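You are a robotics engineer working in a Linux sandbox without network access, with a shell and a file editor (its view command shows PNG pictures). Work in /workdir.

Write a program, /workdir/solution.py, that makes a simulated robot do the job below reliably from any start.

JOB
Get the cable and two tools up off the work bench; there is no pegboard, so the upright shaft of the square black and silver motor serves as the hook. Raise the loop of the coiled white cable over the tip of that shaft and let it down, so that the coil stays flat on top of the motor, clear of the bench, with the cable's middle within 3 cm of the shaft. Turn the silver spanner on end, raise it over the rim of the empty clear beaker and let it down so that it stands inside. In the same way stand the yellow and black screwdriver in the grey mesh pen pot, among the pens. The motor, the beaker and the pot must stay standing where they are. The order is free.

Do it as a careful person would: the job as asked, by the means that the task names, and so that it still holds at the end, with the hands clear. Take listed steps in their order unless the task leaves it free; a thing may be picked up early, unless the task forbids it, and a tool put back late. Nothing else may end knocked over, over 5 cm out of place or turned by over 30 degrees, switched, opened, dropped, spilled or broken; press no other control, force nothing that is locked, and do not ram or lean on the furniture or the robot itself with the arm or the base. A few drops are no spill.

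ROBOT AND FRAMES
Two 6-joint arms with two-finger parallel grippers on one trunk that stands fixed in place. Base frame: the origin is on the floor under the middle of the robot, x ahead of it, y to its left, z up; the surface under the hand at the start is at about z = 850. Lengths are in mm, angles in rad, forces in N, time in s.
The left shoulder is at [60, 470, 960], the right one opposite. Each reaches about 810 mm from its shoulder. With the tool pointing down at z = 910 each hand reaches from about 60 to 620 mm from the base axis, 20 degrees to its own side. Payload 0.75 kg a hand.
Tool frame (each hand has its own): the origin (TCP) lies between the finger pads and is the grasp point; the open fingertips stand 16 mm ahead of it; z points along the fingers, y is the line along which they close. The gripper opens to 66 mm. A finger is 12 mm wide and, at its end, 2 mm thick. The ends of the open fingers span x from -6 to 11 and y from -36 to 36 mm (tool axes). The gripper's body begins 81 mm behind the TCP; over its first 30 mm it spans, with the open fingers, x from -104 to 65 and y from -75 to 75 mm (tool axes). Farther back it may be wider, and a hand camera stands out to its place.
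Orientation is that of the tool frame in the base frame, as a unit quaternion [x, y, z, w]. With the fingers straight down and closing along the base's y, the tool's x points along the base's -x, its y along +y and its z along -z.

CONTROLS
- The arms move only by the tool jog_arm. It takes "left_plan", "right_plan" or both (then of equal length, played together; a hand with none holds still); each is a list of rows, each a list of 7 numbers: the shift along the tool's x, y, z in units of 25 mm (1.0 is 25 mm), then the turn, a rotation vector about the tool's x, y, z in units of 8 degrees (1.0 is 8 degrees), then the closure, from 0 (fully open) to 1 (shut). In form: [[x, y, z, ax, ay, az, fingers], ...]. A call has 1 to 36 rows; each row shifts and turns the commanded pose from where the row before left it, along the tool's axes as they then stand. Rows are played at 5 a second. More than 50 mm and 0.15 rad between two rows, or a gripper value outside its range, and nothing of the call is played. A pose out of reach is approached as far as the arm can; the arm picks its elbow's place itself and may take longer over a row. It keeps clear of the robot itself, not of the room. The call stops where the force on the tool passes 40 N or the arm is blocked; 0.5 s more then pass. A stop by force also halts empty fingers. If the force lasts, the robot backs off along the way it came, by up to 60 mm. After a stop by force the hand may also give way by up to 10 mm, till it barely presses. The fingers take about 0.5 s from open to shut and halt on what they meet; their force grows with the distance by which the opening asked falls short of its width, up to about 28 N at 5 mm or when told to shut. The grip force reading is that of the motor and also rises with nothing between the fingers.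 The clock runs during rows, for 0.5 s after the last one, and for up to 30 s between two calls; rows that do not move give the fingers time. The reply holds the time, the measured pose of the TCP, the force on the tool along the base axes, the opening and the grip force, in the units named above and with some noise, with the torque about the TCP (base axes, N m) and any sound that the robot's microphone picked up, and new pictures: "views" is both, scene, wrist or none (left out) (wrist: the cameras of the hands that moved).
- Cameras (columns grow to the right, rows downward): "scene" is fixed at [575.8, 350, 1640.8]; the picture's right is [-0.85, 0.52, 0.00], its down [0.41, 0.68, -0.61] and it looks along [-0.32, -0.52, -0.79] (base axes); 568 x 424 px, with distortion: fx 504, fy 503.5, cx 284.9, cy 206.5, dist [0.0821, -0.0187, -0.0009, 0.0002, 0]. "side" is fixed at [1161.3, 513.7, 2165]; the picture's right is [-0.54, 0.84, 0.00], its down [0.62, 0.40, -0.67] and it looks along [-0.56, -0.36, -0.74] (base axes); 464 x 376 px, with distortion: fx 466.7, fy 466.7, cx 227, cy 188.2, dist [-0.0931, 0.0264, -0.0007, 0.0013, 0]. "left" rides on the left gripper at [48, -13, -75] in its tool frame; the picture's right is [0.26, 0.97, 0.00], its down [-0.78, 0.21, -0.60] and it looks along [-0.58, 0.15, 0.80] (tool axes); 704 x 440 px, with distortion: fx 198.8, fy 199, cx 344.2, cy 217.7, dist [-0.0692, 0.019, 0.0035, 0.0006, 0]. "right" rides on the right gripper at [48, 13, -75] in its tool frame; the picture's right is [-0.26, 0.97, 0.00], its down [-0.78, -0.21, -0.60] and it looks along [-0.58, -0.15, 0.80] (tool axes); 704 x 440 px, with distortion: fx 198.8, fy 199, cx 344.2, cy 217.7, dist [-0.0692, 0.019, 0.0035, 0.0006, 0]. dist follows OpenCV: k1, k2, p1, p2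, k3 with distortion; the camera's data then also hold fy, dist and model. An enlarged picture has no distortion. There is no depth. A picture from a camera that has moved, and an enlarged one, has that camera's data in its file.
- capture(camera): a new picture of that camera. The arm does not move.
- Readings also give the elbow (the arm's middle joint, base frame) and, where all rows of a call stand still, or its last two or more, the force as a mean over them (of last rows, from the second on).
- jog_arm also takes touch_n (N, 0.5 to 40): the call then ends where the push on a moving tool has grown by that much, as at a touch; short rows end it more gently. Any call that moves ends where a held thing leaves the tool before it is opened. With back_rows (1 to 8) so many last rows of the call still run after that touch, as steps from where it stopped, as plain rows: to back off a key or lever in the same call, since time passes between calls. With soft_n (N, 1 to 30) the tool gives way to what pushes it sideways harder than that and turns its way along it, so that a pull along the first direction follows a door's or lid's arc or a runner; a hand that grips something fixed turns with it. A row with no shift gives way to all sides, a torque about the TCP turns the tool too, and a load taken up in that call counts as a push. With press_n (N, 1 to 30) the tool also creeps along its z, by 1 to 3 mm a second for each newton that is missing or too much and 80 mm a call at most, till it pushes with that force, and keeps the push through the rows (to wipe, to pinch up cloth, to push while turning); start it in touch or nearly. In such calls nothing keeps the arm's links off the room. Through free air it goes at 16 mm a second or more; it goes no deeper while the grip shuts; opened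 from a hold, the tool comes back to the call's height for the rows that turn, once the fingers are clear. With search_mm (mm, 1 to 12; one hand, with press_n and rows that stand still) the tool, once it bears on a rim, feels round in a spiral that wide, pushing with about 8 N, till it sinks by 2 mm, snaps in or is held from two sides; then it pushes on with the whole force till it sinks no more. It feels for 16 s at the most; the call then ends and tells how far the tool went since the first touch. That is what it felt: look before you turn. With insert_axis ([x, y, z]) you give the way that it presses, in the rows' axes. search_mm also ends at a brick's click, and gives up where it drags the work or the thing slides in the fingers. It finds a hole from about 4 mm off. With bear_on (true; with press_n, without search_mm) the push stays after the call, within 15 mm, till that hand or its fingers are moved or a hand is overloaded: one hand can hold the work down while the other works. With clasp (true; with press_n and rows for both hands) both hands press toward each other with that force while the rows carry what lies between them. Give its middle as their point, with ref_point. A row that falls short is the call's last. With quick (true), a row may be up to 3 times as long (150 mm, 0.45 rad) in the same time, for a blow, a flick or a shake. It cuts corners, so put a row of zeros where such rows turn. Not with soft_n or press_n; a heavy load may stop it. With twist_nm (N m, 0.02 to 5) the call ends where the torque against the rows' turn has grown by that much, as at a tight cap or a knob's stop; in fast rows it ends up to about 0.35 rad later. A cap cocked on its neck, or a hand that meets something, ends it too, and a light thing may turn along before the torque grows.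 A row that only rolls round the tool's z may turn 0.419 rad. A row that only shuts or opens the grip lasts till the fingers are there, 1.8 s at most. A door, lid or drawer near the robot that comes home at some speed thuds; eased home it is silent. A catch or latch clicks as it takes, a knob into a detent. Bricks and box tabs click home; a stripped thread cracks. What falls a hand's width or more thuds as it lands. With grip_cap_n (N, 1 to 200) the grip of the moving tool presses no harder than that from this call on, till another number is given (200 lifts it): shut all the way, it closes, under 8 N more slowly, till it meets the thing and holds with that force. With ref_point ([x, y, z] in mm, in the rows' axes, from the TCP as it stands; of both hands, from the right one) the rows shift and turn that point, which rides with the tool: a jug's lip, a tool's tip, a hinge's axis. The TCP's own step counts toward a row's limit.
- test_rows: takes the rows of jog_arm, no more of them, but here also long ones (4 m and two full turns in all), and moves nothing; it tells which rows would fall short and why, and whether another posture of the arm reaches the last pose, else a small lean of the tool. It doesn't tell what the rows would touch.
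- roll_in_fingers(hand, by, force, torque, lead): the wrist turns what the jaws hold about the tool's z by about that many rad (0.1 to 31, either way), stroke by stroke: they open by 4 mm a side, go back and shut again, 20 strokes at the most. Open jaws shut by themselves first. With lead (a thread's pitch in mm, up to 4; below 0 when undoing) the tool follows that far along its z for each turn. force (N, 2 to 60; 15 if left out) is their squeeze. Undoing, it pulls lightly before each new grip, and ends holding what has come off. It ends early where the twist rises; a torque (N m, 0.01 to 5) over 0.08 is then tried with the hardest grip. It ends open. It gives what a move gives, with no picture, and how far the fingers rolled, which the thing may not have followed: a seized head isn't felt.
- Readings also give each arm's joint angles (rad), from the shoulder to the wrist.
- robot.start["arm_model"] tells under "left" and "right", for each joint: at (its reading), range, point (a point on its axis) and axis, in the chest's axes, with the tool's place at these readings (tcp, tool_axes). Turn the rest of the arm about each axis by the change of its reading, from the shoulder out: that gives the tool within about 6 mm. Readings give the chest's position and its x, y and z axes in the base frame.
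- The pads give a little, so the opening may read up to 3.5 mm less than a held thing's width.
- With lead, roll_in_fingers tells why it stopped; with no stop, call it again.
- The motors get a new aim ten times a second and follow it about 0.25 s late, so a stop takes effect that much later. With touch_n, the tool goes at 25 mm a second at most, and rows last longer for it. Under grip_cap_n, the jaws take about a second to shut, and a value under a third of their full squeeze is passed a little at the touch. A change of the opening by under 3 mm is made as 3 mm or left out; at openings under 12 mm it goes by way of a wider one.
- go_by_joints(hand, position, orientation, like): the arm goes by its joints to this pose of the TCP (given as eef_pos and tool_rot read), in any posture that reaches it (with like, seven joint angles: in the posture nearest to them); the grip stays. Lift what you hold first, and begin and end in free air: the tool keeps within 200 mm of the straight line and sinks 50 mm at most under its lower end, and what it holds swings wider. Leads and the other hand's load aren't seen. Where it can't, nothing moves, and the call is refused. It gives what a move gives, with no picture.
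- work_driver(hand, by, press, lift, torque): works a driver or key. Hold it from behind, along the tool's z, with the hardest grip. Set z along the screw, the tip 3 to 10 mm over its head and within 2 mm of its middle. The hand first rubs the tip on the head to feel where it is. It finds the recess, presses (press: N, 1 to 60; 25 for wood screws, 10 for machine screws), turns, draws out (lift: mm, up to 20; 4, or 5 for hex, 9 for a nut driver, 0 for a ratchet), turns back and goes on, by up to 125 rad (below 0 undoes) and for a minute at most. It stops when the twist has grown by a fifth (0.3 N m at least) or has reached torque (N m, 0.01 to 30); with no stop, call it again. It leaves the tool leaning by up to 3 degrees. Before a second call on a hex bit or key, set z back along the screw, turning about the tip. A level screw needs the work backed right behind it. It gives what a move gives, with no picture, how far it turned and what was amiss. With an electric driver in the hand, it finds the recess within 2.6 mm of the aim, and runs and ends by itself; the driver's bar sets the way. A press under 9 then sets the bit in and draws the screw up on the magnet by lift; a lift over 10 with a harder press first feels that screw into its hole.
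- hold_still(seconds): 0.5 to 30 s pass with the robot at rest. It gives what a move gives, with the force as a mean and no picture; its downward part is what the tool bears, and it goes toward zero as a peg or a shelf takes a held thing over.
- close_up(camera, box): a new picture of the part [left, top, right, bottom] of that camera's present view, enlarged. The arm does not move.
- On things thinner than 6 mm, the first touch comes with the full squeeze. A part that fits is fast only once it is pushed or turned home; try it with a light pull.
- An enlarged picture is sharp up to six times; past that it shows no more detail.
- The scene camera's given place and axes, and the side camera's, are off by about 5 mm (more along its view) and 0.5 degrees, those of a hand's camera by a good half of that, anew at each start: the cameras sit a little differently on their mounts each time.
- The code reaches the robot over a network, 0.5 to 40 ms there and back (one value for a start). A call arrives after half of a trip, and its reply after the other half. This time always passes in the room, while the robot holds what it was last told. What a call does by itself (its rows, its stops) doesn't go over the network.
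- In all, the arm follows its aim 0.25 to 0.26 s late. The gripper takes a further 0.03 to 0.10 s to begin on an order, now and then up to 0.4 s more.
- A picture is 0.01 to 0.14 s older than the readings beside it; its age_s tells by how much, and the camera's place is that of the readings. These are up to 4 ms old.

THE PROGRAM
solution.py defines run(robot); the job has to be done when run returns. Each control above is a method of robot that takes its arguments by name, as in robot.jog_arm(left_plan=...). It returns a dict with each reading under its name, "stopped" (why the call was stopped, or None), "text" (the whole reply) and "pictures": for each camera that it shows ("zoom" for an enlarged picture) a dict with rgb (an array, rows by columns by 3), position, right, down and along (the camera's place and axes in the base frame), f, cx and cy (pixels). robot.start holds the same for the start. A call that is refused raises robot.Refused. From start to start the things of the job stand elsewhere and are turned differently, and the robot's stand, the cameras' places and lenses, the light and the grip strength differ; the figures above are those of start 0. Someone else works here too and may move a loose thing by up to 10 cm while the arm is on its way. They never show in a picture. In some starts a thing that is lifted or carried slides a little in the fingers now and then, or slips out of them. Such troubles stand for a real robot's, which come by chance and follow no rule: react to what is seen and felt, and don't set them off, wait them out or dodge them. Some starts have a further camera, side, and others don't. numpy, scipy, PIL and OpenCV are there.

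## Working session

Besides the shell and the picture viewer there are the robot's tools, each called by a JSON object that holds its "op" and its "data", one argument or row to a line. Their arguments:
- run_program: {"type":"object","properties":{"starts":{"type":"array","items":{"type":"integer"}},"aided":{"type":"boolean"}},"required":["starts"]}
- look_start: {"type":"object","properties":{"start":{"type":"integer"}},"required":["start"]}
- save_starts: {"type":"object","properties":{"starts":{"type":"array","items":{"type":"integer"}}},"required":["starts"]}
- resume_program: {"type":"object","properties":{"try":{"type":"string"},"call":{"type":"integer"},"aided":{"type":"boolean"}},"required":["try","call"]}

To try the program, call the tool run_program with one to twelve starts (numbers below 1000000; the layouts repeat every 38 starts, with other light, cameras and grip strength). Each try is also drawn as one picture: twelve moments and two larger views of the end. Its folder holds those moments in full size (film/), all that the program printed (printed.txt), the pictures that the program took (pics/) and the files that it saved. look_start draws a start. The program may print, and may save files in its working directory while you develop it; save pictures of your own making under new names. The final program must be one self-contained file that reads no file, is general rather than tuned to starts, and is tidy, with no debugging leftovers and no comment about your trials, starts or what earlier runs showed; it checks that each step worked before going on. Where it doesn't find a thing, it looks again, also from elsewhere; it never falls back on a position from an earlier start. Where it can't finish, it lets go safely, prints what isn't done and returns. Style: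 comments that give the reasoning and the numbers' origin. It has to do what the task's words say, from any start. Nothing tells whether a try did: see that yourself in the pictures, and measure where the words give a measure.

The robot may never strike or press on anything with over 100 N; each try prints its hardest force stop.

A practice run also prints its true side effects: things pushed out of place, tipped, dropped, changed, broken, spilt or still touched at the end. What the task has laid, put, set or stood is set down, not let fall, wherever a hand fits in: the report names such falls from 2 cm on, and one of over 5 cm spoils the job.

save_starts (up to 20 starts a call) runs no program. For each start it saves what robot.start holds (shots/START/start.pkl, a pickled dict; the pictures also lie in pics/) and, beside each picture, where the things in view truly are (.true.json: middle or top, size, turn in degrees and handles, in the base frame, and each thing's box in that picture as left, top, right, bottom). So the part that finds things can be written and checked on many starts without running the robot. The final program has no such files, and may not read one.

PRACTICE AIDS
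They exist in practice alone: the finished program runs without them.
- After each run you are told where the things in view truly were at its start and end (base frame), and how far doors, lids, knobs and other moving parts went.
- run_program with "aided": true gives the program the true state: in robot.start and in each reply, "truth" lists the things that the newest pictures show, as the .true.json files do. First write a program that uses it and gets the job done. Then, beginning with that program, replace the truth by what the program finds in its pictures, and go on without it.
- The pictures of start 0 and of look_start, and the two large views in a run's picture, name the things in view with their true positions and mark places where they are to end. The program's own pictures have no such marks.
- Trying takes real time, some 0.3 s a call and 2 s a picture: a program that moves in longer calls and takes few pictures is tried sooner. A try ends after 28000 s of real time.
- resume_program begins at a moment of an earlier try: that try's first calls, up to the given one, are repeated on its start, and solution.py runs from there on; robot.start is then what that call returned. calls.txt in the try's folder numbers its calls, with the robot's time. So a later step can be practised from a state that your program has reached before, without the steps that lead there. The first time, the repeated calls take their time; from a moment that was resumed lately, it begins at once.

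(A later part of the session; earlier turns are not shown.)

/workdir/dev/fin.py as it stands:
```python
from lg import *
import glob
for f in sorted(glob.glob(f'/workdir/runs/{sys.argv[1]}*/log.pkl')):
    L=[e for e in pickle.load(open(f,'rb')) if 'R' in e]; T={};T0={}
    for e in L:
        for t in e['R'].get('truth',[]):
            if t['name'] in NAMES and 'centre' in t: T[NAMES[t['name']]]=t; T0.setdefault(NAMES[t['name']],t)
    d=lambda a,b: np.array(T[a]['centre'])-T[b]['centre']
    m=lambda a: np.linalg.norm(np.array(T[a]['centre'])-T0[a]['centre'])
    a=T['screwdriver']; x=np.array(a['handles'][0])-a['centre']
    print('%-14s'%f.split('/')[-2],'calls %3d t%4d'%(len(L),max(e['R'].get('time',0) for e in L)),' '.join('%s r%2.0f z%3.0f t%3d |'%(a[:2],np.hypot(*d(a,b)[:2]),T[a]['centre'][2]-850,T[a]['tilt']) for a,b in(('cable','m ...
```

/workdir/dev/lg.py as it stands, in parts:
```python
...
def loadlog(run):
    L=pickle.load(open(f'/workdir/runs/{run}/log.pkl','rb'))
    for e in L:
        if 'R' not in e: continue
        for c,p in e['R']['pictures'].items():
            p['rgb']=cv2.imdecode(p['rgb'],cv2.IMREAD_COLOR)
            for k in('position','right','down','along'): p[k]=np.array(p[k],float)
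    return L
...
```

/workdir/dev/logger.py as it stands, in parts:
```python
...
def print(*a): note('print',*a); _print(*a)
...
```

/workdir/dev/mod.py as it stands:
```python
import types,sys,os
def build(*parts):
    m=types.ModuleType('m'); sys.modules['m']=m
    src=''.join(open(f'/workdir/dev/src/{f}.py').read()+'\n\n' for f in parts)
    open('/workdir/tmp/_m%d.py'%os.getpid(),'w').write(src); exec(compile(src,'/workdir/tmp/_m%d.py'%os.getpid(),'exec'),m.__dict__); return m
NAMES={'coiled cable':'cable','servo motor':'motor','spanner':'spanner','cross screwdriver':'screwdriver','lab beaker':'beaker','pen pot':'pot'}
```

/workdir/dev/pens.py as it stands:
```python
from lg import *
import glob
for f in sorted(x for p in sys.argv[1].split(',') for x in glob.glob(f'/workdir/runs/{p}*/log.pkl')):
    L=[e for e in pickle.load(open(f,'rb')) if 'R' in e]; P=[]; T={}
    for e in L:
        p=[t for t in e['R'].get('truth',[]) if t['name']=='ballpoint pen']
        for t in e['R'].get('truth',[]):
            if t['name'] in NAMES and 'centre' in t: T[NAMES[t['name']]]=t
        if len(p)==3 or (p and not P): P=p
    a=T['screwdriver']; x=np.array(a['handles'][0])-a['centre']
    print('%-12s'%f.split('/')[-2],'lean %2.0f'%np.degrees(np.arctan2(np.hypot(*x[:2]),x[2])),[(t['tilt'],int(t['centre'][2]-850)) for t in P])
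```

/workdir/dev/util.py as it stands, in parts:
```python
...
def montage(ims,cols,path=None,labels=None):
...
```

{"op": "run_program", "data": {
  "starts": [1,2,3,8,9,14,18,21,24,27],
  "aided": true
}}

```text
start 1: the program ran to its end; ended at 287 s after 189 calls; force stops 0; side effects: none; picture: runs/019_start1/film.png
truly, at the start (base frame, mm): coiled cable middle [264.0, -195.0, 857.0], turned -90.0 degrees; servo motor middle [450.0, -93.0, 897.0], turned -174.0 degrees; spanner middle [312.0, -408.0, 854.0], turned 135.0 degrees; cross screwdriver middle [282.0, 143.0, 865.0], turned -74.0 degrees; pen pot top [422.0, 82.0, 854.0], turned -92.0 degrees; ballpoint pen middle [397.0, 68.0, 924.0], turned -91.0 degrees; ballpoint pen middle [446.0, 67.0, 924.0], turned -92.0 degrees; ballpoint pen middle [423.0, 110.0, 924.0], turned -92.0 degrees; pen pot middle [422.0, 82.0, 899.0], turned -92.0 degrees; lab beaker middle [436.0, -424.0, 897.0], turned 96.0 degrees; turntable switch middle [522.0, -230.0, 905.0], turned to -25.0 degrees (shut -25.0, open 25.0); speed dial middle [528.0, -380.0, 910.0], turned to -50.0 degrees (shut -50.0, open 50.0); wooden ball middle [552.0, 39.0, 879.0], turned -90.0 degrees; blue ball middle [552.0, 115.0, 882.0], turned -90.0 degrees; red ball middle [552.0, 191.0, 884.0], turned -90.0 degrees; touch meter switch middle [533.0, -522.0, 910.0], turned to 25.0 degrees (shut -25.0, open 25.0)
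truly, at the end (base frame, mm): coiled cable middle [449.0, -104.0, 927.0], turned -104.0 degrees; servo motor middle [450.0, -93.0, 897.0], turned -174.0 degrees; spanner middle [432.0, -404.0, 930.0], turned 98.0 degrees; beaker top [436.0, -422.0, 854.0], turned 95.0 degrees; cross screwdriver middle [419.0, 64.0, 942.0], turned 75.0 degrees; pen pot top [422.0, 82.0, 854.0], turned -92.0 degrees; ballpoint pen middle [422.0, 110.0, 924.0], turned -92.0 degrees; lab beaker middle [436.0, -424.0, 897.0], turned 95.0 degrees; ballpoint pen middle [398.0, 69.0, 924.0], turned -91.0 degrees; pen pot middle [422.0, 82.0, 899.0], turned -92.0 degrees; ballpoint pen middle [446.0, 68.0, 924.0], turned -92.0 degrees; turntable switch middle [522.0, -230.0, 905.0], turned to -25.0 degrees (shut -25.0, open 25.0); speed dial middle [528.0, -380.0, 910.0], turned to -50.0 degrees (shut -50.0, open 50.0); hex key middle [360.0, -560.0, 853.0], turned -90.0 degrees; bead jar middle [290.0, 630.0, 901.0], turned -90.0 degrees; bench scale tare button middle [514.0, 395.0, 869.0], slid to -0.0 (shut 0.0, open 2.0)
truly, parts that move: turntable switch turns from -25 (shut) to 25 (open) degrees: -25 at the start, -25 to -25 on the way, -25 at the end; speed dial turns from -50 (shut) to 50 (open) degrees: -50 at the start, -50 to -50 on the way, -50 at the end; touch meter switch turns from -25 (shut) to 25 (open) degrees: 25 at the start, 25 to 25 on the way, 25 at the end; turntable platter turns from 0 (shut) to 360 (open) degrees: 0 at the start, 0 to 0 on the way, 0 at the end; reset button slides from 0 (shut) to 4 (open) mm: -0 at the start, -0 to -0 on the way, -0 at the end; bench scale tare button slides from 0 (shut) to 2 (open) mm: -0 at the start, -0 to -0 on the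 way, -0 at the end; roll timer switch turns from -25 (shut) to 25 (open) degrees: -25 at the start, -25 to -25 on the way, -25 at the end; zero button slides from 0 (shut) to 4 (open) mm: -0 at the start, -0 to -0 on the way, -0 at the end
Setback: the left arm was stopped in row 8 (left hand): the held thing left the tool; the commanded pose is now the measured one.
Setback: the screwdriver is not between the fingers.
The cable is in its place at the motor.
The spanner is in its place at the beaker.
The screwdriver is in its place at the pot.

start 2: the program ran to its end; ended at 290 s after 182 calls; force stops 0; side effects: none; picture: runs/019_start2/film.png
truly, at the start (base frame, mm): coiled cable middle [386.0, 88.0, 857.0], turned -90.0 degrees; servo motor middle [410.0, -33.0, 897.0], turned -134.0 degrees; spanner middle [363.0, -218.0, 854.0], turned 79.0 degrees; beaker top [534.0, -168.0, 854.0], turned -95.0 degrees; cross screwdriver middle [348.0, 276.0, 865.0], turned -131.0 degrees; pen pot top [494.0, 149.0, 854.0], turned 110.0 degrees; ballpoint pen middle [466.0, 154.0, 924.0], turned 110.0 degrees; ballpoint pen middle [504.0, 123.0, 924.0], turned 110.0 degrees; ballpoint pen middle [512.0, 171.0, 924.0], turned 110.0 degrees; lab beaker middle [534.0, -166.0, 897.0], turned -95.0 degrees; pen pot middle [494.0, 149.0, 899.0], turned 110.0 degrees; turntable switch middle [572.0, -230.0, 905.0], turned to -25.0 degrees (shut -25.0, open 25.0); blue ball middle [602.0, 212.0, 882.0], turned -90.0 degrees; wooden ball middle [602.0, 136.0, 879.0], turned -90.0 degrees; red ball middle [602.0, 288.0, 884.0], turned -90.0 degrees; speed dial middle [578.0, -380.0, 910.0], turned to -50.0 degrees (shut -50.0, open 50.0)
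truly, at the end (base frame, mm): coiled cable middle [420.0, -44.0, 927.0], turned -45.0 degrees; servo motor middle [410.0, -33.0, 897.0], turned -135.0 degrees; spanner middle [547.0, -154.0, 929.0], turned -136.0 degrees; beaker top [534.0, -168.0, 854.0], turned -95.0 degrees; cross screwdriver middle [480.0, 158.0, 941.0], turned -41.0 degrees; pen pot top [497.0, 147.0, 854.0], turned 110.0 degrees; ballpoint pen middle [469.0, 151.0, 924.0], turned 111.0 degrees; hex key middle [410.0, -463.0, 853.0], turned -90.0 degrees; jar lid middle [340.0, 630.0, 949.0], turned -90.0 degrees; ballpoint pen middle [515.0, 169.0, 924.0], turned 110.0 degrees; ballpoint pen middle [505.0, 120.0, 924.0], turned 110.0 degrees; pen pot middle [497.0, 147.0, 899.0], turned 110.0 degrees; bead jar middle [340.0, 630.0, 901.0], turned -90.0 degrees; lab beaker middle [534.0, -167.0, 897.0], turned -95.0 degrees; turntable switch middle [572.0, -230.0, 905.0], turned to -25.0 degrees (shut -25.0, open 25.0); speed dial middle [578.0, -380.0, 910.0], turned to -50.0 degrees (shut -50.0, open 50.0)
truly, parts that move: turntable switch turns from -25 (shut) to 25 (open) degrees: -25 at the start, -25 to -25 on the way, -25 at the end; speed dial turns from -50 (shut) to 50 (open) degrees: -50 at the start, -50 to -50 on the way, -50 at the end; reset button slides from 0 (shut) to 4 (open) mm: -0 at the start, -0 to -0 on the way, -0 at the end; roll timer switch turns from -25 (shut) to 25 (open) degrees: -25 at the start, -25 to -25 on the way, -25 at the end; grey bench drawer slides from 0 (shut) to 330 (open) mm: 0 at the start, 0 to 0 on the way, 0 at the end; bench scale tare button slides from 0 (shut) to 2 (open) mm: -0 at the start, -0 to -0 on the way, -0 at the end; touch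 meter switch turns from -25 (shut) to 25 (open) degrees: 25 at the start, 25 to 25 on the way, 25 at the end; turntable platter turns from 0 (shut) to 360 (open) degrees: 0 at the start, 0 to 0 on the way, 0 at the end
Setback: the spanner is not between the fingers.
Setback: the right arm was stopped in row 11 (right hand): the held thing left the tool; the commanded pose is now the measured one.
The cable is in its place at the motor.
The spanner is in its place at the beaker.
The screwdriver is in its place at the pot.

start 3: the program ran to its end; ended at 257 s after 147 calls; force stops 0; side effects: none; picture: runs/019_start3/film.png
truly, at the start (base frame, mm): coiled cable middle [311.0, 1.0, 857.0], turned -90.0 degrees; servo motor middle [455.0, -15.0, 897.0], turned 112.0 degrees; spanner middle [405.0, -193.0, 854.0], turned 172.0 degrees; beaker top [383.0, -297.0, 854.0], turned -117.0 degrees; cross screwdriver middle [321.0, 330.0, 865.0], turned -77.0 degrees; pen pot top [313.0, 117.0, 854.0], turned 87.0 degrees; ballpoint pen middle [338.0, 130.0, 924.0], turned 87.0 degrees; ballpoint pen middle [290.0, 133.0, 924.0], turned 86.0 degrees; ballpoint pen middle [311.0, 89.0, 924.0], turned 87.0 degrees; pen pot middle [313.0, 117.0, 899.0], turned 87.0 degrees; wooden ball middle [516.0, 149.0, 879.0], turned -90.0 degrees; blue ball middle [516.0, 225.0, 882.0], turned -90.0 degrees; red ball middle [516.0, 301.0, 884.0], turned -90.0 degrees; lab beaker middle [384.0, -295.0, 897.0], turned -117.0 degrees; ball tray middle [554.0, 225.0, 863.0], turned -90.0 degrees; turntable switch middle [522.0, -180.0, 905.0], turned to -25.0 degrees (shut -25.0, open 25.0)
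truly, at the end (base frame, mm): coiled cable middle [454.0, -26.0, 927.0], turned -105.0 degrees; servo motor middle [456.0, -15.0, 897.0], turned 111.0 degrees; spanner middle [393.0, -280.0, 929.0], turned 66.0 degrees; beaker top [383.0, -298.0, 854.0], turned -117.0 degrees; cross screwdriver middle [304.0, 136.0, 941.0], turned -52.0 degrees; pen pot top [313.0, 117.0, 854.0], turned 87.0 degrees; ballpoint pen middle [293.0, 131.0, 922.0], turned 107.0 degrees; ballpoint pen middle [338.0, 130.0, 924.0], turned 87.0 degrees; lab beaker middle [384.0, -296.0, 897.0], turned -117.0 degrees; ballpoint pen middle [312.0, 88.0, 924.0], turned 87.0 degrees; pen pot middle [313.0, 117.0, 899.0], turned 87.0 degrees; hex key middle [324.0, -450.0, 853.0], turned -90.0 degrees; speed dial middle [528.0, -330.0, 910.0], turned to -50.0 degrees (shut -50.0, open 50.0); red ball middle [516.0, 301.0, 884.0], turned -90.0 degrees; blue ball middle [516.0, 225.0, 882.0], turned -90.0 degrees; turntable switch middle [522.0, -180.0, 905.0], turned to -25.0 degrees (shut -25.0, open 25.0)
truly, parts that move: turntable switch turns from -25 (shut) to 25 (open) degrees: -25 at the start, -25 to -25 on the way, -25 at the end; speed dial turns from -50 (shut) to 50 (open) degrees: -50 at the start, -50 to -50 on the way, -50 at the end; reset button slides from 0 (shut) to 4 (open) mm: -0 at the start, -0 to -0 on the way, -0 at the end; roll timer switch turns from -25 (shut) to 25 (open) degrees: -25 at the start, -25 to -25 on the way, -25 at the end; touch meter switch turns from -25 (shut) to 25 (open) degrees: 25 at the start, 25 to 25 on the way, 25 at the end; turntable platter turns from 0 (shut) to 360 (open) degrees: 0 at the start, 0 to 0 on the way, 0 at the end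; zero button slides from 0 (shut) to 4 (open) mm: -0 at the start, -0 to -0 on the way, -0 at the end; bench scale tare button slides from 0 (shut) to 2 (open) mm: -0 at the start, -0 to -0 on the way, -0 at the end
The cable is in its place at the motor.
The spanner is in its place at the beaker.
The screwdriver is in its place at the pot.

start 8: the program ran to its end; ended at 247 s after 149 calls; force stops 0; side effects: none; picture: runs/019_start8/film.png
truly, at the start (base frame, mm): coiled cable middle [261.0, 73.0, 857.0], turned -90.0 degrees; servo motor middle [417.0, 35.0, 897.0], turned -58.0 degrees; spanner middle [398.0, -97.0, 854.0], turned 5.0 degrees; cross screwdriver middle [330.0, 226.0, 865.0], turned -90.0 degrees; pen pot top [421.0, 206.0, 854.0], turned 52.0 degrees; ballpoint pen middle [411.0, 232.0, 924.0], turned 51.0 degrees; ballpoint pen middle [403.0, 184.0, 924.0], turned 52.0 degrees; ballpoint pen middle [449.0, 202.0, 924.0], turned 52.0 degrees; pen pot middle [421.0, 206.0, 899.0], turned 52.0 degrees; blue ball middle [552.0, 241.0, 882.0], turned -90.0 degrees; wooden ball middle [552.0, 165.0, 879.0], turned -90.0 degrees; lab beaker middle [412.0, -225.0, 897.0], turned -159.0 degrees; red ball middle [552.0, 317.0, 884.0], turned -90.0 degrees; ball tray middle [590.0, 241.0, 863.0], turned -90.0 degrees; turntable switch middle [522.0, -130.0, 905.0], turned to -25.0 degrees (shut -25.0, open 25.0); steel ball middle [628.0, 241.0, 874.0], turned -90.0 degrees
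truly, at the end (base frame, mm): coiled cable middle [414.0, 23.0, 927.0], turned -106.0 degrees; servo motor middle [419.0, 33.0, 897.0], turned -59.0 degrees; spanner middle [422.0, -240.0, 929.0], turned 128.0 degrees; cross screwdriver middle [425.0, 189.0, 943.0], turned 94.0 degrees; pen pot top [421.0, 207.0, 854.0], turned 52.0 degrees; ballpoint pen middle [411.0, 233.0, 924.0], turned 51.0 degrees; ballpoint pen middle [404.0, 185.0, 924.0], turned 52.0 degrees; lab beaker middle [412.0, -226.0, 897.0], turned -159.0 degrees; ballpoint pen middle [449.0, 203.0, 924.0], turned 52.0 degrees; pen pot middle [421.0, 207.0, 899.0], turned 52.0 degrees; hex key middle [360.0, -434.0, 853.0], turned -90.0 degrees; speed dial middle [528.0, -280.0, 910.0], turned to -50.0 degrees (shut -50.0, open 50.0); touch meter switch middle [533.0, -422.0, 910.0], turned to 25.0 degrees (shut -25.0, open 25.0); turntable switch middle [522.0, -130.0, 905.0], turned to -25.0 degrees (shut -25.0, open 25.0); red ball middle [552.0, 317.0, 884.0], turned -90.0 degrees; blue ball middle [552.0, 241.0, 882.0], turned -90.0 degrees
truly, parts that move: turntable switch turns from -25 (shut) to 25 (open) degrees: -25 at the start, -25 to -25 on the way, -25 at the end; speed dial turns from -50 (shut) to 50 (open) degrees: -50 at the start, -50 to -50 on the way, -50 at the end; reset button slides from 0 (shut) to 4 (open) mm: -0 at the start, -0 to -0 on the way, -0 at the end; roll timer switch turns from -25 (shut) to 25 (open) degrees: -25 at the start, -25 to -25 on the way, -25 at the end; touch meter switch turns from -25 (shut) to 25 (open) degrees: 25 at the start, 25 to 25 on the way, 25 at the end; grey bench drawer slides from 0 (shut) to 330 (open) mm: 0 at the start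, 0 to 0 on the way, 0 at the end; turntable platter turns from 0 (shut) to 360 (open) degrees: 0 at the start, 0 to 0 on the way, 0 at the end; zero button slides from 0 (shut) to 4 (open) mm: -0 at the start, -0 to -0 on the way, -0 at the end
Setback: the cable is no longer under the hand.
The cable is in its place at the motor.
The spanner is in its place at the beaker.
The screwdriver is in its place at the pot.

start 9: the program ran to its end; ended at 259 s after 164 calls; force stops 0; side effects: none; picture: runs/019_start9/film.png
truly, at the start (base frame, mm): coiled cable middle [294.0, -100.0, 857.0], turned -90.0 degrees; servo motor middle [462.0, -34.0, 897.0], turned -62.0 degrees; spanner middle [294.0, -378.0, 854.0], turned 170.0 degrees; beaker top [418.0, -190.0, 854.0], turned 2.0 degrees; cross screwdriver middle [298.0, 189.0, 865.0], turned -66.0 degrees; pen pot top [457.0, 81.0, 854.0], turned -70.0 degrees; lab beaker middle [416.0, -190.0, 897.0], turned 2.0 degrees; turntable switch middle [522.0, -280.0, 905.0], turned to -25.0 degrees (shut -25.0, open 25.0); ballpoint pen middle [439.0, 59.0, 924.0], turned -69.0 degrees; ballpoint pen middle [447.0, 107.0, 924.0], turned -70.0 degrees; speed dial middle [528.0, -430.0, 910.0], turned to -50.0 degrees (shut -50.0, open 50.0); ballpoint pen middle [485.0, 76.0, 924.0], turned -70.0 degrees; pen pot middle [457.0, 81.0, 899.0], turned -70.0 degrees; reset button middle [630.0, -165.0, 899.0], slid to -0.0 (shut 0.0, open 4.0); roll timer switch middle [623.0, -95.0, 900.0], turned to -25.0 degrees (shut -25.0, open 25.0); turntable platter middle [675.0, -368.0, 906.0], turned to 0.0 degrees (shut 0.0, open 360.0)
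truly, at the end (base frame, mm): coiled cable middle [455.0, -33.0, 927.0], turned -165.0 degrees; servo motor middle [462.0, -34.0, 897.0], turned -62.0 degrees; spanner middle [436.0, -198.0, 929.0], turned 165.0 degrees; cross screwdriver middle [456.0, 64.0, 942.0], turned 93.0 degrees; pen pot top [457.0, 81.0, 854.0], turned -70.0 degrees; lab beaker middle [417.0, -190.0, 897.0], turned 2.0 degrees; jar lid middle [290.0, 580.0, 949.0], turned -90.0 degrees; ballpoint pen middle [447.0, 107.0, 924.0], turned -70.0 degrees; bead jar middle [290.0, 580.0, 901.0], turned -90.0 degrees; turntable switch middle [522.0, -280.0, 905.0], turned to -25.0 degrees (shut -25.0, open 25.0); ballpoint pen middle [439.0, 59.0, 924.0], turned -69.0 degrees; pen pot middle [457.0, 81.0, 899.0], turned -70.0 degrees; bench scale tare button middle [514.0, 345.0, 869.0], slid to -0.0 (shut 0.0, open 2.0); ballpoint pen middle [485.0, 76.0, 924.0], turned -70.0 degrees; speed dial middle [528.0, -430.0, 910.0], turned to -50.0 degrees (shut -50.0, open 50.0); chequered calibration board middle [420.0, 580.0, 913.0], turned -90.0 degrees
truly, parts that move: turntable switch turns from -25 (shut) to 25 (open) degrees: -25 at the start, -25 to -25 on the way, -25 at the end; speed dial turns from -50 (shut) to 50 (open) degrees: -50 at the start, -50 to -50 on the way, -50 at the end; reset button slides from 0 (shut) to 4 (open) mm: -0 at the start, -0 to -0 on the way, -0 at the end; roll timer switch turns from -25 (shut) to 25 (open) degrees: -25 at the start, -25 to -25 on the way, -25 at the end; turntable platter turns from 0 (shut) to 360 (open) degrees: 0 at the start, 0 to 0 on the way, 0 at the end; touch meter switch turns from -25 (shut) to 25 (open) degrees: 25 at the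 start, 25 to 25 on the way, 25 at the end; bench scale tare button slides from 0 (shut) to 2 (open) mm: -0 at the start, -0 to -0 on the way, -0 at the end; zero button slides from 0 (shut) to 4 (open) mm: -0 at the start, -0 to -0 on the way, -0 at the end
Setback: the screwdriver is not between the fingers.
The cable is in its place at the motor.
The spanner is in its place at the beaker.
The screwdriver is in its place at the pot.

start 14: the program ran to its end; ended at 237 s after 140 calls; force stops 0; side effects: none; picture: runs/019_start14/film.png
truly, at the start (base frame, mm): coiled cable middle [292.0, 12.0, 857.0], turned -90.0 degrees; servo motor middle [550.0, 59.0, 897.0], turned 22.0 degrees; spanner middle [291.0, -158.0, 854.0], turned 166.0 degrees; beaker top [458.0, -157.0, 854.0], turned 141.0 degrees; cross screwdriver middle [289.0, 219.0, 865.0], turned 95.0 degrees; pen pot top [425.0, 245.0, 854.0], turned -174.0 degrees; ballpoint pen middle [413.0, 220.0, 924.0], turned -174.0 degrees; ballpoint pen middle [408.0, 268.0, 924.0], turned -173.0 degrees; ballpoint pen middle [453.0, 248.0, 924.0], turned -174.0 degrees; pen pot middle [425.0, 245.0, 899.0], turned -174.0 degrees; lab beaker middle [459.0, -158.0, 897.0], turned 141.0 degrees; blue ball middle [552.0, 254.0, 882.0], turned -90.0 degrees; wooden ball middle [552.0, 178.0, 879.0], turned -90.0 degrees; red ball middle [552.0, 330.0, 884.0], turned -90.0 degrees; ball tray middle [590.0, 254.0, 863.0], turned -90.0 degrees; turntable switch middle [522.0, -180.0, 905.0], turned to -25.0 degrees (shut -25.0, open 25.0)
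truly, at the end (base frame, mm): coiled cable middle [544.0, 55.0, 927.0], turned -135.0 degrees; servo motor middle [550.0, 59.0, 897.0], turned 22.0 degrees; spanner middle [477.0, -153.0, 930.0], turned 15.0 degrees; beaker top [458.0, -157.0, 854.0], turned 141.0 degrees; cross screwdriver middle [431.0, 223.0, 941.0], turned 87.0 degrees; pen pot top [425.0, 245.0, 854.0], turned -175.0 degrees; ballpoint pen middle [406.0, 264.0, 924.0], turned -174.0 degrees; ballpoint pen middle [412.0, 220.0, 924.0], turned -175.0 degrees; ballpoint pen middle [452.0, 242.0, 924.0], turned -174.0 degrees; pen pot middle [425.0, 245.0, 899.0], turned -175.0 degrees; hex key middle [360.0, -421.0, 853.0], turned -90.0 degrees; lab beaker middle [459.0, -158.0, 897.0], turned 141.0 degrees; speed dial middle [528.0, -330.0, 910.0], turned to -50.0 degrees (shut -50.0, open 50.0); turntable switch middle [522.0, -180.0, 905.0], turned to -25.0 degrees (shut -25.0, open 25.0); jar lid middle [290.0, 680.0, 949.0], turned -90.0 degrees; red ball middle [552.0, 330.0, 884.0], turned -90.0 degrees
truly, parts that move: turntable switch turns from -25 (shut) to 25 (open) degrees: -25 at the start, -25 to -25 on the way, -25 at the end; roll timer switch turns from -25 (shut) to 25 (open) degrees: -25 at the start, -25 to -25 on the way, -25 at the end; reset button slides from 0 (shut) to 4 (open) mm: -0 at the start, -0 to -0 on the way, -0 at the end; speed dial turns from -50 (shut) to 50 (open) degrees: -50 at the start, -50 to -50 on the way, -50 at the end; touch meter switch turns from -25 (shut) to 25 (open) degrees: 25 at the start, 25 to 25 on the way, 25 at the end; grey bench drawer slides from 0 (shut) to 330 (open) mm: 0 at the start, 0 to 0 on the way, 0 at the end; bench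 scale tare button slides from 0 (shut) to 2 (open) mm: -0 at the start, -0 to -0 on the way, -0 at the end; turntable platter turns from 0 (shut) to 360 (open) degrees: 0 at the start, 0 to 0 on the way, 0 at the end
The cable is in its place at the motor.
The spanner is in its place at the beaker.
The screwdriver is in its place at the pot.

start 18: the program ran to its end; ended at 99 s after 52 calls; force stops 0; side effects: none; picture: runs/019_start18/film.png
truly, at the start (base frame, mm): coiled cable middle [350.0, 14.0, 857.0], turned -90.0 degrees; servo motor middle [429.0, -143.0, 897.0], turned 39.0 degrees; spanner middle [317.0, -205.0, 854.0], turned 91.0 degrees; beaker top [430.0, -329.0, 854.0], turned -138.0 degrees; cross screwdriver middle [332.0, 172.0, 865.0], turned 172.0 degrees; pen pot top [440.0, 57.0, 854.0], turned -90.0 degrees; ballpoint pen middle [416.0, 43.0, 924.0], turned -90.0 degrees; lab beaker middle [431.0, -328.0, 897.0], turned -138.0 degrees; ballpoint pen middle [440.0, 85.0, 924.0], turned -90.0 degrees; turntable switch middle [522.0, -180.0, 905.0], turned to -25.0 degrees (shut -25.0, open 25.0); speed dial middle [528.0, -330.0, 910.0], turned to -50.0 degrees (shut -50.0, open 50.0); ballpoint pen middle [464.0, 43.0, 924.0], turned -90.0 degrees; pen pot middle [440.0, 57.0, 899.0], turned -90.0 degrees; touch meter switch middle [533.0, -472.0, 910.0], turned to 25.0 degrees (shut -25.0, open 25.0); wooden ball middle [552.0, 86.0, 879.0], turned -90.0 degrees; turntable platter middle [675.0, -268.0, 906.0], turned to 0.0 degrees (shut 0.0, open 360.0)
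truly, at the end (base frame, mm): coiled cable middle [418.0, -146.0, 927.0], turned -148.0 degrees; servo motor middle [429.0, -143.0, 897.0], turned 39.0 degrees; spanner middle [317.0, -205.0, 854.0], turned 91.0 degrees; beaker top [430.0, -329.0, 854.0], turned -138.0 degrees; cross screwdriver middle [332.0, 172.0, 865.0], turned 172.0 degrees; pen pot top [440.0, 57.0, 854.0], turned -90.0 degrees; lab beaker middle [431.0, -328.0, 897.0], turned -138.0 degrees; ballpoint pen middle [440.0, 85.0, 924.0], turned -90.0 degrees; hex key middle [360.0, -513.0, 853.0], turned -90.0 degrees; ballpoint pen middle [416.0, 43.0, 924.0], turned -90.0 degrees; speed dial middle [528.0, -330.0, 910.0], turned to -50.0 degrees (shut -50.0, open 50.0); turntable switch middle [522.0, -180.0, 905.0], turned to -25.0 degrees (shut -25.0, open 25.0); pen pot middle [440.0, 57.0, 899.0], turned -90.0 degrees; ballpoint pen middle [464.0, 43.0, 924.0], turned -90.0 degrees; jar lid middle [290.0, 680.0, 949.0], turned -90.0 degrees; bench scale tare button middle [514.0, 445.0, 869.0], slid to -0.0 (shut 0.0, open 2.0)
truly, parts that move: turntable switch turns from -25 (shut) to 25 (open) degrees: -25 at the start, -25 to -25 on the way, -25 at the end; speed dial turns from -50 (shut) to 50 (open) degrees: -50 at the start, -50 to -50 on the way, -50 at the end; touch meter switch turns from -25 (shut) to 25 (open) degrees: 25 at the start, 25 to 25 on the way, 25 at the end; turntable platter turns from 0 (shut) to 360 (open) degrees: 0 at the start, 0 to 0 on the way, 0 at the end; reset button slides from 0 (shut) to 4 (open) mm: -0 at the start, -0 to -0 on the way, -0 at the end; bench scale tare button slides from 0 (shut) to 2 (open) mm: -0 at the start, -0 to -0 on the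 way, -0 at the end; roll timer switch turns from -25 (shut) to 25 (open) degrees: -25 at the start, -25 to -25 on the way, -25 at the end; grey bench drawer slides from 0 (shut) to 330 (open) mm: 0 at the start, 0 to 0 on the way, 0 at the end
Traceback (most recent call last):
  File "solution.py", line 1346, in run
    try: Job(_Logged(robot)).do()
         ~~~~~~~~~~~~~~~~~~~~~~^^
  File "solution.py", line 1293, in do
    self.review()
    ~~~~~~~~~~~^^
  File "solution.py", line 1267, in review
    score = max(self.likeness_in_place(camera, name) for camera in self.cameras)
  File "solution.py", line 1267, in <genexpr>
    score = max(self.likeness_in_place(camera, name) for camera in self.cameras)
                ~~~~~~~~~~~~~~~~~~~~~~^^^^^^^^^^^^^^
  File "solution.py", line 1260, in likeness_in_place
    score, pose = search(patch, RAISED[name], foot + (MOTOR_H + REST[name]) * UP, (24, 24))[0]
                  ~~~~~~~~~~~~~~~~~~~~~~~~~~~~~~~~~~~~~~~~~~~~~~~~~~~~~~~~~~~~~~~~~~~~~~~~~^^^
IndexError: list index out of range

start 21: the program ran to its end; ended at 267 s after 156 calls; force stops 0; side effects: none; picture: runs/019_start21/film.png
truly, at the start (base frame, mm): coiled cable middle [262.0, -55.0, 857.0], turned -90.0 degrees; servo motor middle [379.0, -215.0, 897.0], turned 44.0 degrees; spanner middle [377.0, -284.0, 854.0], turned -180.0 degrees; cross screwdriver middle [409.0, 151.0, 865.0], turned 86.0 degrees; pen pot top [431.0, -20.0, 854.0], turned 67.0 degrees; ballpoint pen middle [414.0, 2.0, 924.0], turned 67.0 degrees; ballpoint pen middle [420.0, -46.0, 924.0], turned 67.0 degrees; ballpoint pen middle [459.0, -16.0, 924.0], turned 68.0 degrees; pen pot middle [431.0, -20.0, 899.0], turned 67.0 degrees; lab beaker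 middle [460.0, -471.0, 897.0], turned 59.0 degrees; speed dial middle [528.0, -430.0, 910.0], turned to -50.0 degrees (shut -50.0, open 50.0); turntable switch middle [522.0, -280.0, 905.0], turned to -25.0 degrees (shut -25.0, open 25.0); touch meter switch middle [533.0, -572.0, 910.0], turned to 25.0 degrees (shut -25.0, open 25.0); wooden ball middle [552.0, -12.0, 879.0], turned -90.0 degrees; blue ball middle [552.0, 64.0, 882.0], turned -90.0 degrees; red ball middle [552.0, 140.0, 884.0], turned -90.0 degrees
truly, at the end (base frame, mm): coiled cable middle [389.0, -214.0, 927.0], turned 17.0 degrees; servo motor middle [379.0, -215.0, 897.0], turned 44.0 degrees; spanner middle [463.0, -450.0, 930.0], turned 85.0 degrees; beaker top [461.0, -469.0, 854.0], turned 59.0 degrees; cross screwdriver middle [414.0, -17.0, 943.0], turned -15.0 degrees; pen pot top [431.0, -20.0, 854.0], turned 67.0 degrees; jar lid middle [290.0, 580.0, 949.0], turned -90.0 degrees; bead jar middle [290.0, 580.0, 901.0], turned -90.0 degrees; ballpoint pen middle [421.0, -46.0, 924.0], turned 67.0 degrees; lab beaker middle [460.0, -471.0, 897.0], turned 59.0 degrees; turntable switch middle [522.0, -280.0, 905.0], turned to -25.0 degrees (shut -25.0, open 25.0); bench scale tare button middle [514.0, 345.0, 869.0], slid to -0.0 (shut 0.0, open 2.0); speed dial middle [528.0, -430.0, 910.0], turned to -50.0 degrees (shut -50.0, open 50.0); ballpoint pen middle [415.0, 2.0, 924.0], turned 67.0 degrees; chequered calibration board middle [420.0, 580.0, 913.0], turned -90.0 degrees; pen pot middle [431.0, -20.0, 899.0], turned 67.0 degrees
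truly, parts that move: speed dial turns from -50 (shut) to 50 (open) degrees: -50 at the start, -50 to -50 on the way, -50 at the end; turntable switch turns from -25 (shut) to 25 (open) degrees: -25 at the start, -25 to -25 on the way, -25 at the end; touch meter switch turns from -25 (shut) to 25 (open) degrees: 25 at the start, 25 to 25 on the way, 25 at the end; turntable platter turns from 0 (shut) to 360 (open) degrees: 0 at the start, 0 to 0 on the way, 0 at the end; zero button slides from 0 (shut) to 4 (open) mm: -0 at the start, -0 to -0 on the way, -0 at the end; reset button slides from 0 (shut) to 4 (open) mm: -0 at the start, -0 to -0 on the way, -0 at the end; bench scale tare button slides from 0 (shut) to 2 (open) mm: -0 at the start, -0 to -0 on the way, -0 at the end; roll timer switch turns from -25 (shut) to 25 (open) degrees: -25 at the start, -25 to -25 on the way, -25 at the end
Setback: the cable is no longer under the hand.
The cable is in its place at the motor.
The spanner is in its place at the beaker.
The screwdriver is in its place at the pot.

start 24: the program ran to its end; ended at 231 s after 135 calls; force stops 0; side effects: none; picture: runs/019_start24/film.png
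truly, at the start (base frame, mm): coiled cable middle [250.0, 32.0, 857.0], turned -90.0 degrees; servo motor middle [338.0, -103.0, 897.0], turned -137.0 degrees; spanner middle [306.0, -260.0, 854.0], turned 94.0 degrees; beaker top [410.0, -289.0, 854.0], turned 101.0 degrees; cross screwdriver middle [412.0, 196.0, 865.0], turned -91.0 degrees; pen pot top [367.0, 32.0, 854.0], turned 169.0 degrees; ballpoint pen middle [348.0, 11.0, 924.0], turned 168.0 degrees; ballpoint pen middle [358.0, 58.0, 924.0], turned 169.0 degrees; ballpoint pen middle [395.0, 26.0, 924.0], turned 169.0 degrees; pen pot middle [367.0, 32.0, 899.0], turned 169.0 degrees; lab beaker middle [410.0, -291.0, 897.0], turned 101.0 degrees; turntable switch middle [522.0, -230.0, 905.0], turned to -25.0 degrees (shut -25.0, open 25.0); speed dial middle [528.0, -380.0, 910.0], turned to -50.0 degrees (shut -50.0, open 50.0); wooden ball middle [552.0, 48.0, 879.0], turned -90.0 degrees; blue ball middle [552.0, 124.0, 882.0], turned -90.0 degrees; red ball middle [552.0, 200.0, 884.0], turned -90.0 degrees
truly, at the end (base frame, mm): coiled cable middle [346.0, -109.0, 927.0], turned -43.0 degrees; servo motor middle [340.0, -101.0, 897.0], turned -137.0 degrees; spanner middle [429.0, -288.0, 930.0], turned 6.0 degrees; cross screwdriver middle [359.0, 13.0, 941.0], turned 57.0 degrees; pen pot top [367.0, 32.0, 854.0], turned 169.0 degrees; lab beaker middle [410.0, -291.0, 897.0], turned 101.0 degrees; ballpoint pen middle [357.0, 58.0, 924.0], turned 169.0 degrees; ballpoint pen middle [347.0, 25.0, 921.0], turned 171.0 degrees; jar lid middle [290.0, 630.0, 949.0], turned -90.0 degrees; ballpoint pen middle [394.0, 25.0, 924.0], turned 169.0 degrees; pen pot middle [367.0, 32.0,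 899.0], turned 169.0 degrees; bead jar middle [290.0, 630.0, 901.0], turned -90.0 degrees; turntable switch middle [522.0, -230.0, 905.0], turned to -25.0 degrees (shut -25.0, open 25.0); speed dial middle [528.0, -380.0, 910.0], turned to -50.0 degrees (shut -50.0, open 50.0); hex key middle [360.0, -551.0, 853.0], turned -90.0 degrees; bench scale tare button middle [514.0, 395.0, 869.0], slid to -0.0 (shut 0.0, open 2.0)
truly, parts that move: turntable switch turns from -25 (shut) to 25 (open) degrees: -25 at the start, -25 to -25 on the way, -25 at the end; speed dial turns from -50 (shut) to 50 (open) degrees: -50 at the start, -50 to -50 on the way, -50 at the end; reset button slides from 0 (shut) to 4 (open) mm: -0 at the start, -0 to -0 on the way, -0 at the end; roll timer switch turns from -25 (shut) to 25 (open) degrees: -25 at the start, -25 to -25 on the way, -25 at the end; grey bench drawer slides from 0 (shut) to 330 (open) mm: 0 at the start, 0 to 0 on the way, 0 at the end; bench scale tare button slides from 0 (shut) to 2 (open) mm: -0 at the start, -0 to -0 on the way, -0 at the end; touch meter switch turns from -25 (shut) to 25 (open) degrees: 25 at the start, 25 to 25 on the way, 25 at the end; turntable platter turns from 0 (shut) to 360 (open) degrees: 0 at the start, 0 to 0 on the way, 0 at the end
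The cable is in its place at the motor.
The spanner is in its place at the beaker.
The screwdriver is in its place at the pot.

start 27: the program ran to its end; ended at 230 s after 134 calls; force stops 0; side effects: none; picture: runs/019_start27/film.png
truly, at the start (base frame, mm): coiled cable middle [316.0, 29.0, 857.0], turned -90.0 degrees; servo motor middle [558.0, -24.0, 897.0], turned -9.0 degrees; spanner middle [424.0, -209.0, 854.0], turned 96.0 degrees; beaker top [499.0, -316.0, 854.0], turned -85.0 degrees; cross screwdriver middle [395.0, 150.0, 865.0], turned -98.0 degrees; ballpoint pen middle [487.0, 187.0, 924.0], turned -37.0 degrees; turntable switch middle [572.0, -180.0, 905.0], turned to -25.0 degrees (shut -25.0, open 25.0); ballpoint pen middle [507.0, 142.0, 924.0], turned -36.0 degrees; lab beaker middle [499.0, -314.0, 897.0], turned -85.0 degrees; pen pot middle [510.0, 170.0, 899.0], turned -37.0 degrees; ballpoint pen middle [536.0, 181.0, 924.0], turned -37.0 degrees; speed dial middle [578.0, -330.0, 910.0], turned to -50.0 degrees (shut -50.0, open 50.0); reset button middle [680.0, -65.0, 899.0], slid to -0.0 (shut 0.0, open 4.0); hex key middle [439.0, -450.0, 853.0], turned -90.0 degrees; roll timer switch middle [673.0, 5.0, 900.0], turned to -25.0 degrees (shut -25.0, open 25.0); wooden ball middle [631.0, 149.0, 879.0], turned -90.0 degrees
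truly, at the end (base frame, mm): coiled cable middle [556.0, -33.0, 927.0], turned -87.0 degrees; servo motor middle [558.0, -25.0, 897.0], turned -9.0 degrees; spanner middle [516.0, -324.0, 930.0], turned -22.0 degrees; beaker top [499.0, -316.0, 854.0], turned -85.0 degrees; cross screwdriver middle [509.0, 186.0, 944.0], turned -78.0 degrees; pen pot top [510.0, 170.0, 854.0], turned -37.0 degrees; ballpoint pen middle [487.0, 185.0, 924.0], turned -37.0 degrees; lab beaker middle [499.0, -314.0, 897.0], turned -85.0 degrees; hex key middle [439.0, -450.0, 853.0], turned -90.0 degrees; ballpoint pen middle [508.0, 142.0, 924.0], turned -36.0 degrees; ballpoint pen middle [536.0, 180.0, 924.0], turned -37.0 degrees; pen pot middle [510.0, 170.0, 899.0], turned -37.0 degrees
truly, parts that move: turntable switch turns from -25 (shut) to 25 (open) degrees: -25 at the start, -25 to -25 on the way, -25 at the end; speed dial turns from -50 (shut) to 50 (open) degrees: -50 at the start, -50 to -50 on the way, -50 at the end; reset button slides from 0 (shut) to 4 (open) mm: -0 at the start, -0 to -0 on the way, -0 at the end; roll timer switch turns from -25 (shut) to 25 (open) degrees: -25 at the start, -25 to -25 on the way, -25 at the end; grey bench drawer slides from 0 (shut) to 330 (open) mm: 0 at the start, 0 to 0 on the way, 0 at the end; turntable platter turns from 0 (shut) to 360 (open) degrees: 0 at the start, 0 to 0 on the way, 0 at the end; touch meter switch turns from -25 (shut) to 25 (open) degrees: 25 at the start, 25 to 25 on the way, 25 at the end; zero button slides from 0 (shut) to 4 (open) mm: -0 at the start, -0 to -0 on the way, -0 at the end
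The cable is in its place at the motor.
The spanner is in its place at the beaker.
The screwdriver is in its place at the pot.
```

```bash
cd /workdir/dev; python fin.py 019; python pens.py 019; python lg.py 019_start18 0 60 l q | cut -c1-200 | grep -v 'locate \(pot\|spanner\|screwdriver\|beaker\)' | tail -22; for s in 1 2 9 8 21; do echo == $s; python lg.py 019_start$s 0 400 q | grep -B5 'Setback' | cut -c1-220; done
```

```text
019_start1     calls 190 t 286 ca r11 z 77 t  0 | sp r20 z 80 t 58 | sc r18 z 92 t 94 | lean 28 foot -6.0 moved 0 0 0
019_start14    calls 141 t 236 ca r 7 z 77 t  0 | sp r19 z 80 t 58 | sc r23 z 91 t117 | lean 27 foot -9.0 moved 0 0 0
019_start18    calls  53 t  99 ca r11 z 77 t  0 | sp r168 z  4 t  1 | sc r158 z 15 t  0 | lean 90 foot 0.0 moved 0 0 0
019_start2     calls 183 t 289 ca r15 z 77 t  0 | sp r18 z 79 t122 | sc r20 z 91 t112 | lean 28 foot -10.0 moved 0 1 4
019_start21    calls 157 t 266 ca r10 z 77 t  0 | sp r21 z 80 t 58 | sc r17 z 93 t 90 | lean 29 foot -4.0 moved 0 0 0
019_start24    calls 136 t 229 ca r10 z 77 t  0 | sp r19 z 80 t 58 | sc r21 z 91 t116 | lean 28 foot -9.0 moved 3 0 0
019_start27    calls 135 t 229 ca r 8 z 77 t  0 | sp r20 z 80 t 58 | sc r16 z 94 t 85 | lean 30 foot -4.0 moved 1 0 0
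019_start3     calls 148 t 255 ca r11 z 77 t  0 | sp r18 z 79 t 57 | sc r21 z 91 t114 | lean 27 foot -10.0 moved 1 1 0
019_start8     calls 150 t 246 ca r11 z 77 t  0 | sp r17 z 79 t 58 | sc r18 z 93 t 86 | lean 30 foot -5.0 moved 3 1 1
019_start9     calls 165 t 258 ca r 7 z 77 t  0 | sp r21 z 79 t 58 | sc r17 z 92 t 88 | lean 31 foot -5.0 moved 0 1 0
019_start1   lean 28 [(10, 74), (10, 74), (10, 74)]
019_start14  lean 27 [(10, 74), (10, 74), (10, 74)]
019_start18  lean 90 [(11, 74), (10, 74), (10, 74)]
019_start2   lean 28 [(11, 74), (10, 74), (10, 74)]
019_start21  lean 29 [(10, 74), (10, 74), (10, 74)]
019_start24  lean 28 [(10, 74), (21, 71), (10, 74)]
019_start27  lean 30 [(10, 74), (10, 74), (10, 74)]
019_start3   lean 27 [(16, 72), (10, 74), (11, 74)]
019_start8   lean 30 [(10, 74), (11, 74), (10, 74)]
019_start9   lean 31 [(11, 74), (10, 74), (10, 74)]
     # lowered cable 8.92 <444 -111 938 az149 el-43> <447 -110 947 az149 el-44>  TRUE [ 418 -145  928] -148
     # locate motor scene True 0.48 0.75 <423 -144 850 az32 el0> motor  TRUE [ 429 -143  897] 39
     # locate motor side True 0.44 0.69 <429 -148 850 az36 el0> motor  TRUE [ 429 -143  897] 39
     # sight cable 0.66 0.78 1 <429 -138 926 az-149 el0> <427 -141 926 az-151 el-2> <423 -144 850 az37 el0> [P] True <443 -111 938 az149 el-44>  TRUE [ 418 -145  928] -148
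     # in place cable scene 0.72 True <429 -136 926 az-147 el0> [ 423.2 -144.2  850. ] P  TRUE [ 418 -146  927] -148
     # print Traceback (most recent call last):
  File "solution.py", line 1346, in run
    try: Job(_Logged(robot)).do()
         ~~~~~~~~~~~~~~~~~~~~~~^^
  File "solution.py", line 1293, in do
    self.review()
    ~~~~~~~~~~~^^
  File "solution.py", line 1267, in review
    score = max(self.likeness_in_place(camera, name) for camera in self.cameras)
  File "solution.py", line 1267, in <genexpr>
    score = max(self.likeness_in_place(camera, name) for camera in self.cameras)
                ~~~~~~~~~~~~~~~~~~~~~~^^^^^^^^^^^^^^
  File "solution.py", line 1260, in likeness_in_place
    score, pose = search(patch, RAISED[name], foot + (MOTOR_H + REST[name]) * UP, (24, 24))[0]
                  ~~~~~~~~~~~~~~~~~~~~~~~~~~~~~~~~~~~~~~~~~~~~~~~~~~~~~~~~~~~~~~~~~~~~~~~~~^^^
IndexError: list index out of range
 
== 1
     # lookout screwdriver True <273 143 865 az-73 el0> [[0.93 <262 147 865 az-71 el0>] [0.75 <262 142 865 az-70 el0>] [0.50 <254 162 865 az119 el0>]] P <246 135 1026 az105 el0>  TRUE [282 143 865] -74
     # hover screwdriver 0.87 1.00 <273 143 865 az-71 el0> <284 152 865 az-70 el0> P <250 209 921 az108 el0>  TRUE [282 143 865] -74
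     # down screwdriver 0.51 <249 208 871 az109 el0> <249 207 872 az109 el0>  TRUE [282 143 865] -74
     # hover screwdriver 0.66 1.00 <273 143 865 az-70 el0> <278 145 865 az-70 el0> P <249 207 871 az109 el0>  TRUE [282 143 865] -74
     # shut screwdriver 31.20 <244 206 870 az110 el0>  TRUE [282 142 866] -68
     # print Setback: the left arm was stopped in row 8 (left hand): the held thing left the tool; the commanded pose is now the measured one. 
--
     # in place spanner side 0.69 True <438 -407 929 az-112 el-57> [ 429.8 -425.2  850. ] P  TRUE [ 432 -404  930] 98
     # lookout screwdriver True <277 153 865 az-69 el0> [[0.93 <268 153 865 az-65 el0>] [0.60 <271 144 865 az-65 el0>] [0.47 <257 168 865 az123 el0>]] P <278 153 1026 az110 el0>  TRUE [285 154 865] -69
     # hover screwdriver 0.86 1.00 <277 153 865 az-65 el0> <285 165 865 az-65 el0> P <247 217 915 az114 el0>  TRUE [285 154 865] -69
     # down screwdriver 2.10 <248 216 866 az114 el0> <249 214 868 az114 el0>  TRUE [285 154 865] -69
     # hover screwdriver 0.60 1.00 <277 153 865 az-65 el0> <279 158 865 az-64 el0> P <249 214 866 az114 el0>  TRUE [285 154 865] -69
     # print Setback: the screwdriver is not between the fingers. 
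== 2
     # in place cable side 0.69 True <398 -29 926 az-41 el0> [407.4 -28.8 850. ] P  TRUE [420 -44 927] -45
     # lookout spanner True <358 -218 854 az-101 el0> [[0.74 <353 -208 854 az-98 el0>] [0.57 <355 -192 854 az-96 el0>] [0.50 <344 -207 854 az-90 el0>]] P <358 -218 1026 az-100 el0>  TRUE [ 363 -218  854] 79
     # hover spanner 0.36 0.68 <358 -218 854 az-98 el0> <366 -222 854 az-97 el0> P <365 -180 916 az-98 el0>  TRUE [ 363 -218  854] 79
     # down spanner 2.80 <363 -181 866 az-97 el0> <362 -181 869 az-97 el0>  TRUE [ 363 -218  854] 79
     # hover spanner 0.29 1.00 <358 -218 854 az-97 el0> <363 -156 854 az-93 el0> P <362 -181 866 az-97 el0>  TRUE [ 363 -218  854] 79
     # print Setback: the spanner is not between the fingers. 
--
     # lookout spanner True <358 -218 854 az-101 el0> [[0.76 <351 -209 854 az-98 el0>] [0.59 <357 -210 854 az-106 el0>] [0.52 <339 -208 854 az-89 el0>]] P <364 -187 1026 az80 el-10>  TRUE [ 363 -218  854] 79
     # hover spanner 0.74 1.00 <358 -218 854 az-98 el0> <364 -221 854 az-100 el0> P <364 -179 917 az81 el-9>  TRUE [ 363 -218  854] 79
     # down spanner 2.33 <365 -181 867 az79 el-9> <364 -180 869 az79 el-9>  TRUE [ 363 -218  854] 79
     # hover spanner 0.67 1.00 <358 -218 854 az-100 el0> <362 -218 854 az-100 el0> P <364 -180 867 az79 el-9>  TRUE [ 363 -218  854] 79
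     # shut spanner 15.80 <360 -180 866 az79 el-10>  TRUE [ 360 -218  854] 81
     # print Setback: the right arm was stopped in row 11 (right hand): the held thing left the tool; the commanded pose is now the measured one. 
== 9
     # in place spanner side 0.71 True <435 -181 927 az160 el-56> [ 414. -187.  850.] P  TRUE [ 436 -198  929] 165
     # lookout screwdriver True <293 195 865 az-65 el0> [[1.00 <315 206 865 az-67 el0>] [0.98 <316 202 865 az-66 el0>] [0.52 <306 218 865 az123 el0>]] P <266 182 1025 az114 el0>  TRUE [298 189 865] -66
     # hover screwdriver 0.69 1.00 <293 195 865 az-67 el0> <280 188 865 az-69 el0> P <265 259 919 az112 el0>  TRUE [298 189 865] -66
     # down screwdriver -1.39 <267 259 871 az110 el0> <268 257 870 az110 el0>  TRUE [298 189 865] -66
     # hover screwdriver 0.50 1.00 <293 195 865 az-69 el0> <289 188 865 az-70 el0> P <268 257 871 az110 el0>  TRUE [298 189 865] -66
     # print Setback: the screwdriver is not between the fingers. 
== 8
     # lookout cable True <256 97 856 az-90 el0> [[0.79 <262 95 856 az-88 el0>] [0.72 <259 95 856 az-85 el0>] [0.65 <262 92 856 az-88 el0>]] P <257 96 1026 az59 el0>  TRUE [261  73 857] -90
     # hover cable 0.25 0.72 <256 97 856 az-88 el0> <195 140 856 az-89 el0> P <229 112 914 az61 el0>  TRUE [280  -2 857] -86
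     # print Setback: the cable is no longer under the hand. 
== 21
     # lookout cable True <266 -33 856 az-88 el0> [[0.93 <262 -40 856 az-88 el0>] [0.85 <267 -40 856 az-93 el0>] [0.73 <257 -40 856 az-84 el0>]] P <266 -32 1026 az-58 el0>  TRUE [262 -55 857] -90
     # hover cable 0.54 0.61 <266 -33 856 az-88 el0> <285 -77 856 az-89 el0> P <293 -18 909 az-58 el0>  TRUE [ 278 -104  857] -92
     # print Setback: the cable is no longer under the hand. 
```

```bash
cd /workdir/dev; python - <<'E'
from lg import *
L=loadlog('019_start18'); ims=[]
for e in L:
    if e['name']=='close_up' and e['kw']['camera']=='side': ims.append(cv2.resize(e['R']['pictures']['zoom']['rgb'],None,fx=.5,fy=.5)); print(e['n'],e['kw'])
S=L[0]['R']['pictures']; print(S['side']['position'],S['scene']['position'])
ims=[S['side']['rgb'],S['scene']['rgb']]+ims
montage(ims,3,'../tmp/a.png')
E
```

```text
7 {'camera': 'side', 'box': [210, 164, 324, 270]}
32 {'camera': 'side', 'box': [210, 164, 324, 270]}
37 {'camera': 'side', 'box': [210, 164, 324, 270]}
44 {'camera': 'side', 'box': [210, 164, 324, 270]}
52 {'camera': 'side', 'box': [210, 164, 324, 270]}
[-208.2 -578.8 1984.7] [ 756.4  -69.9 1700.8]
```

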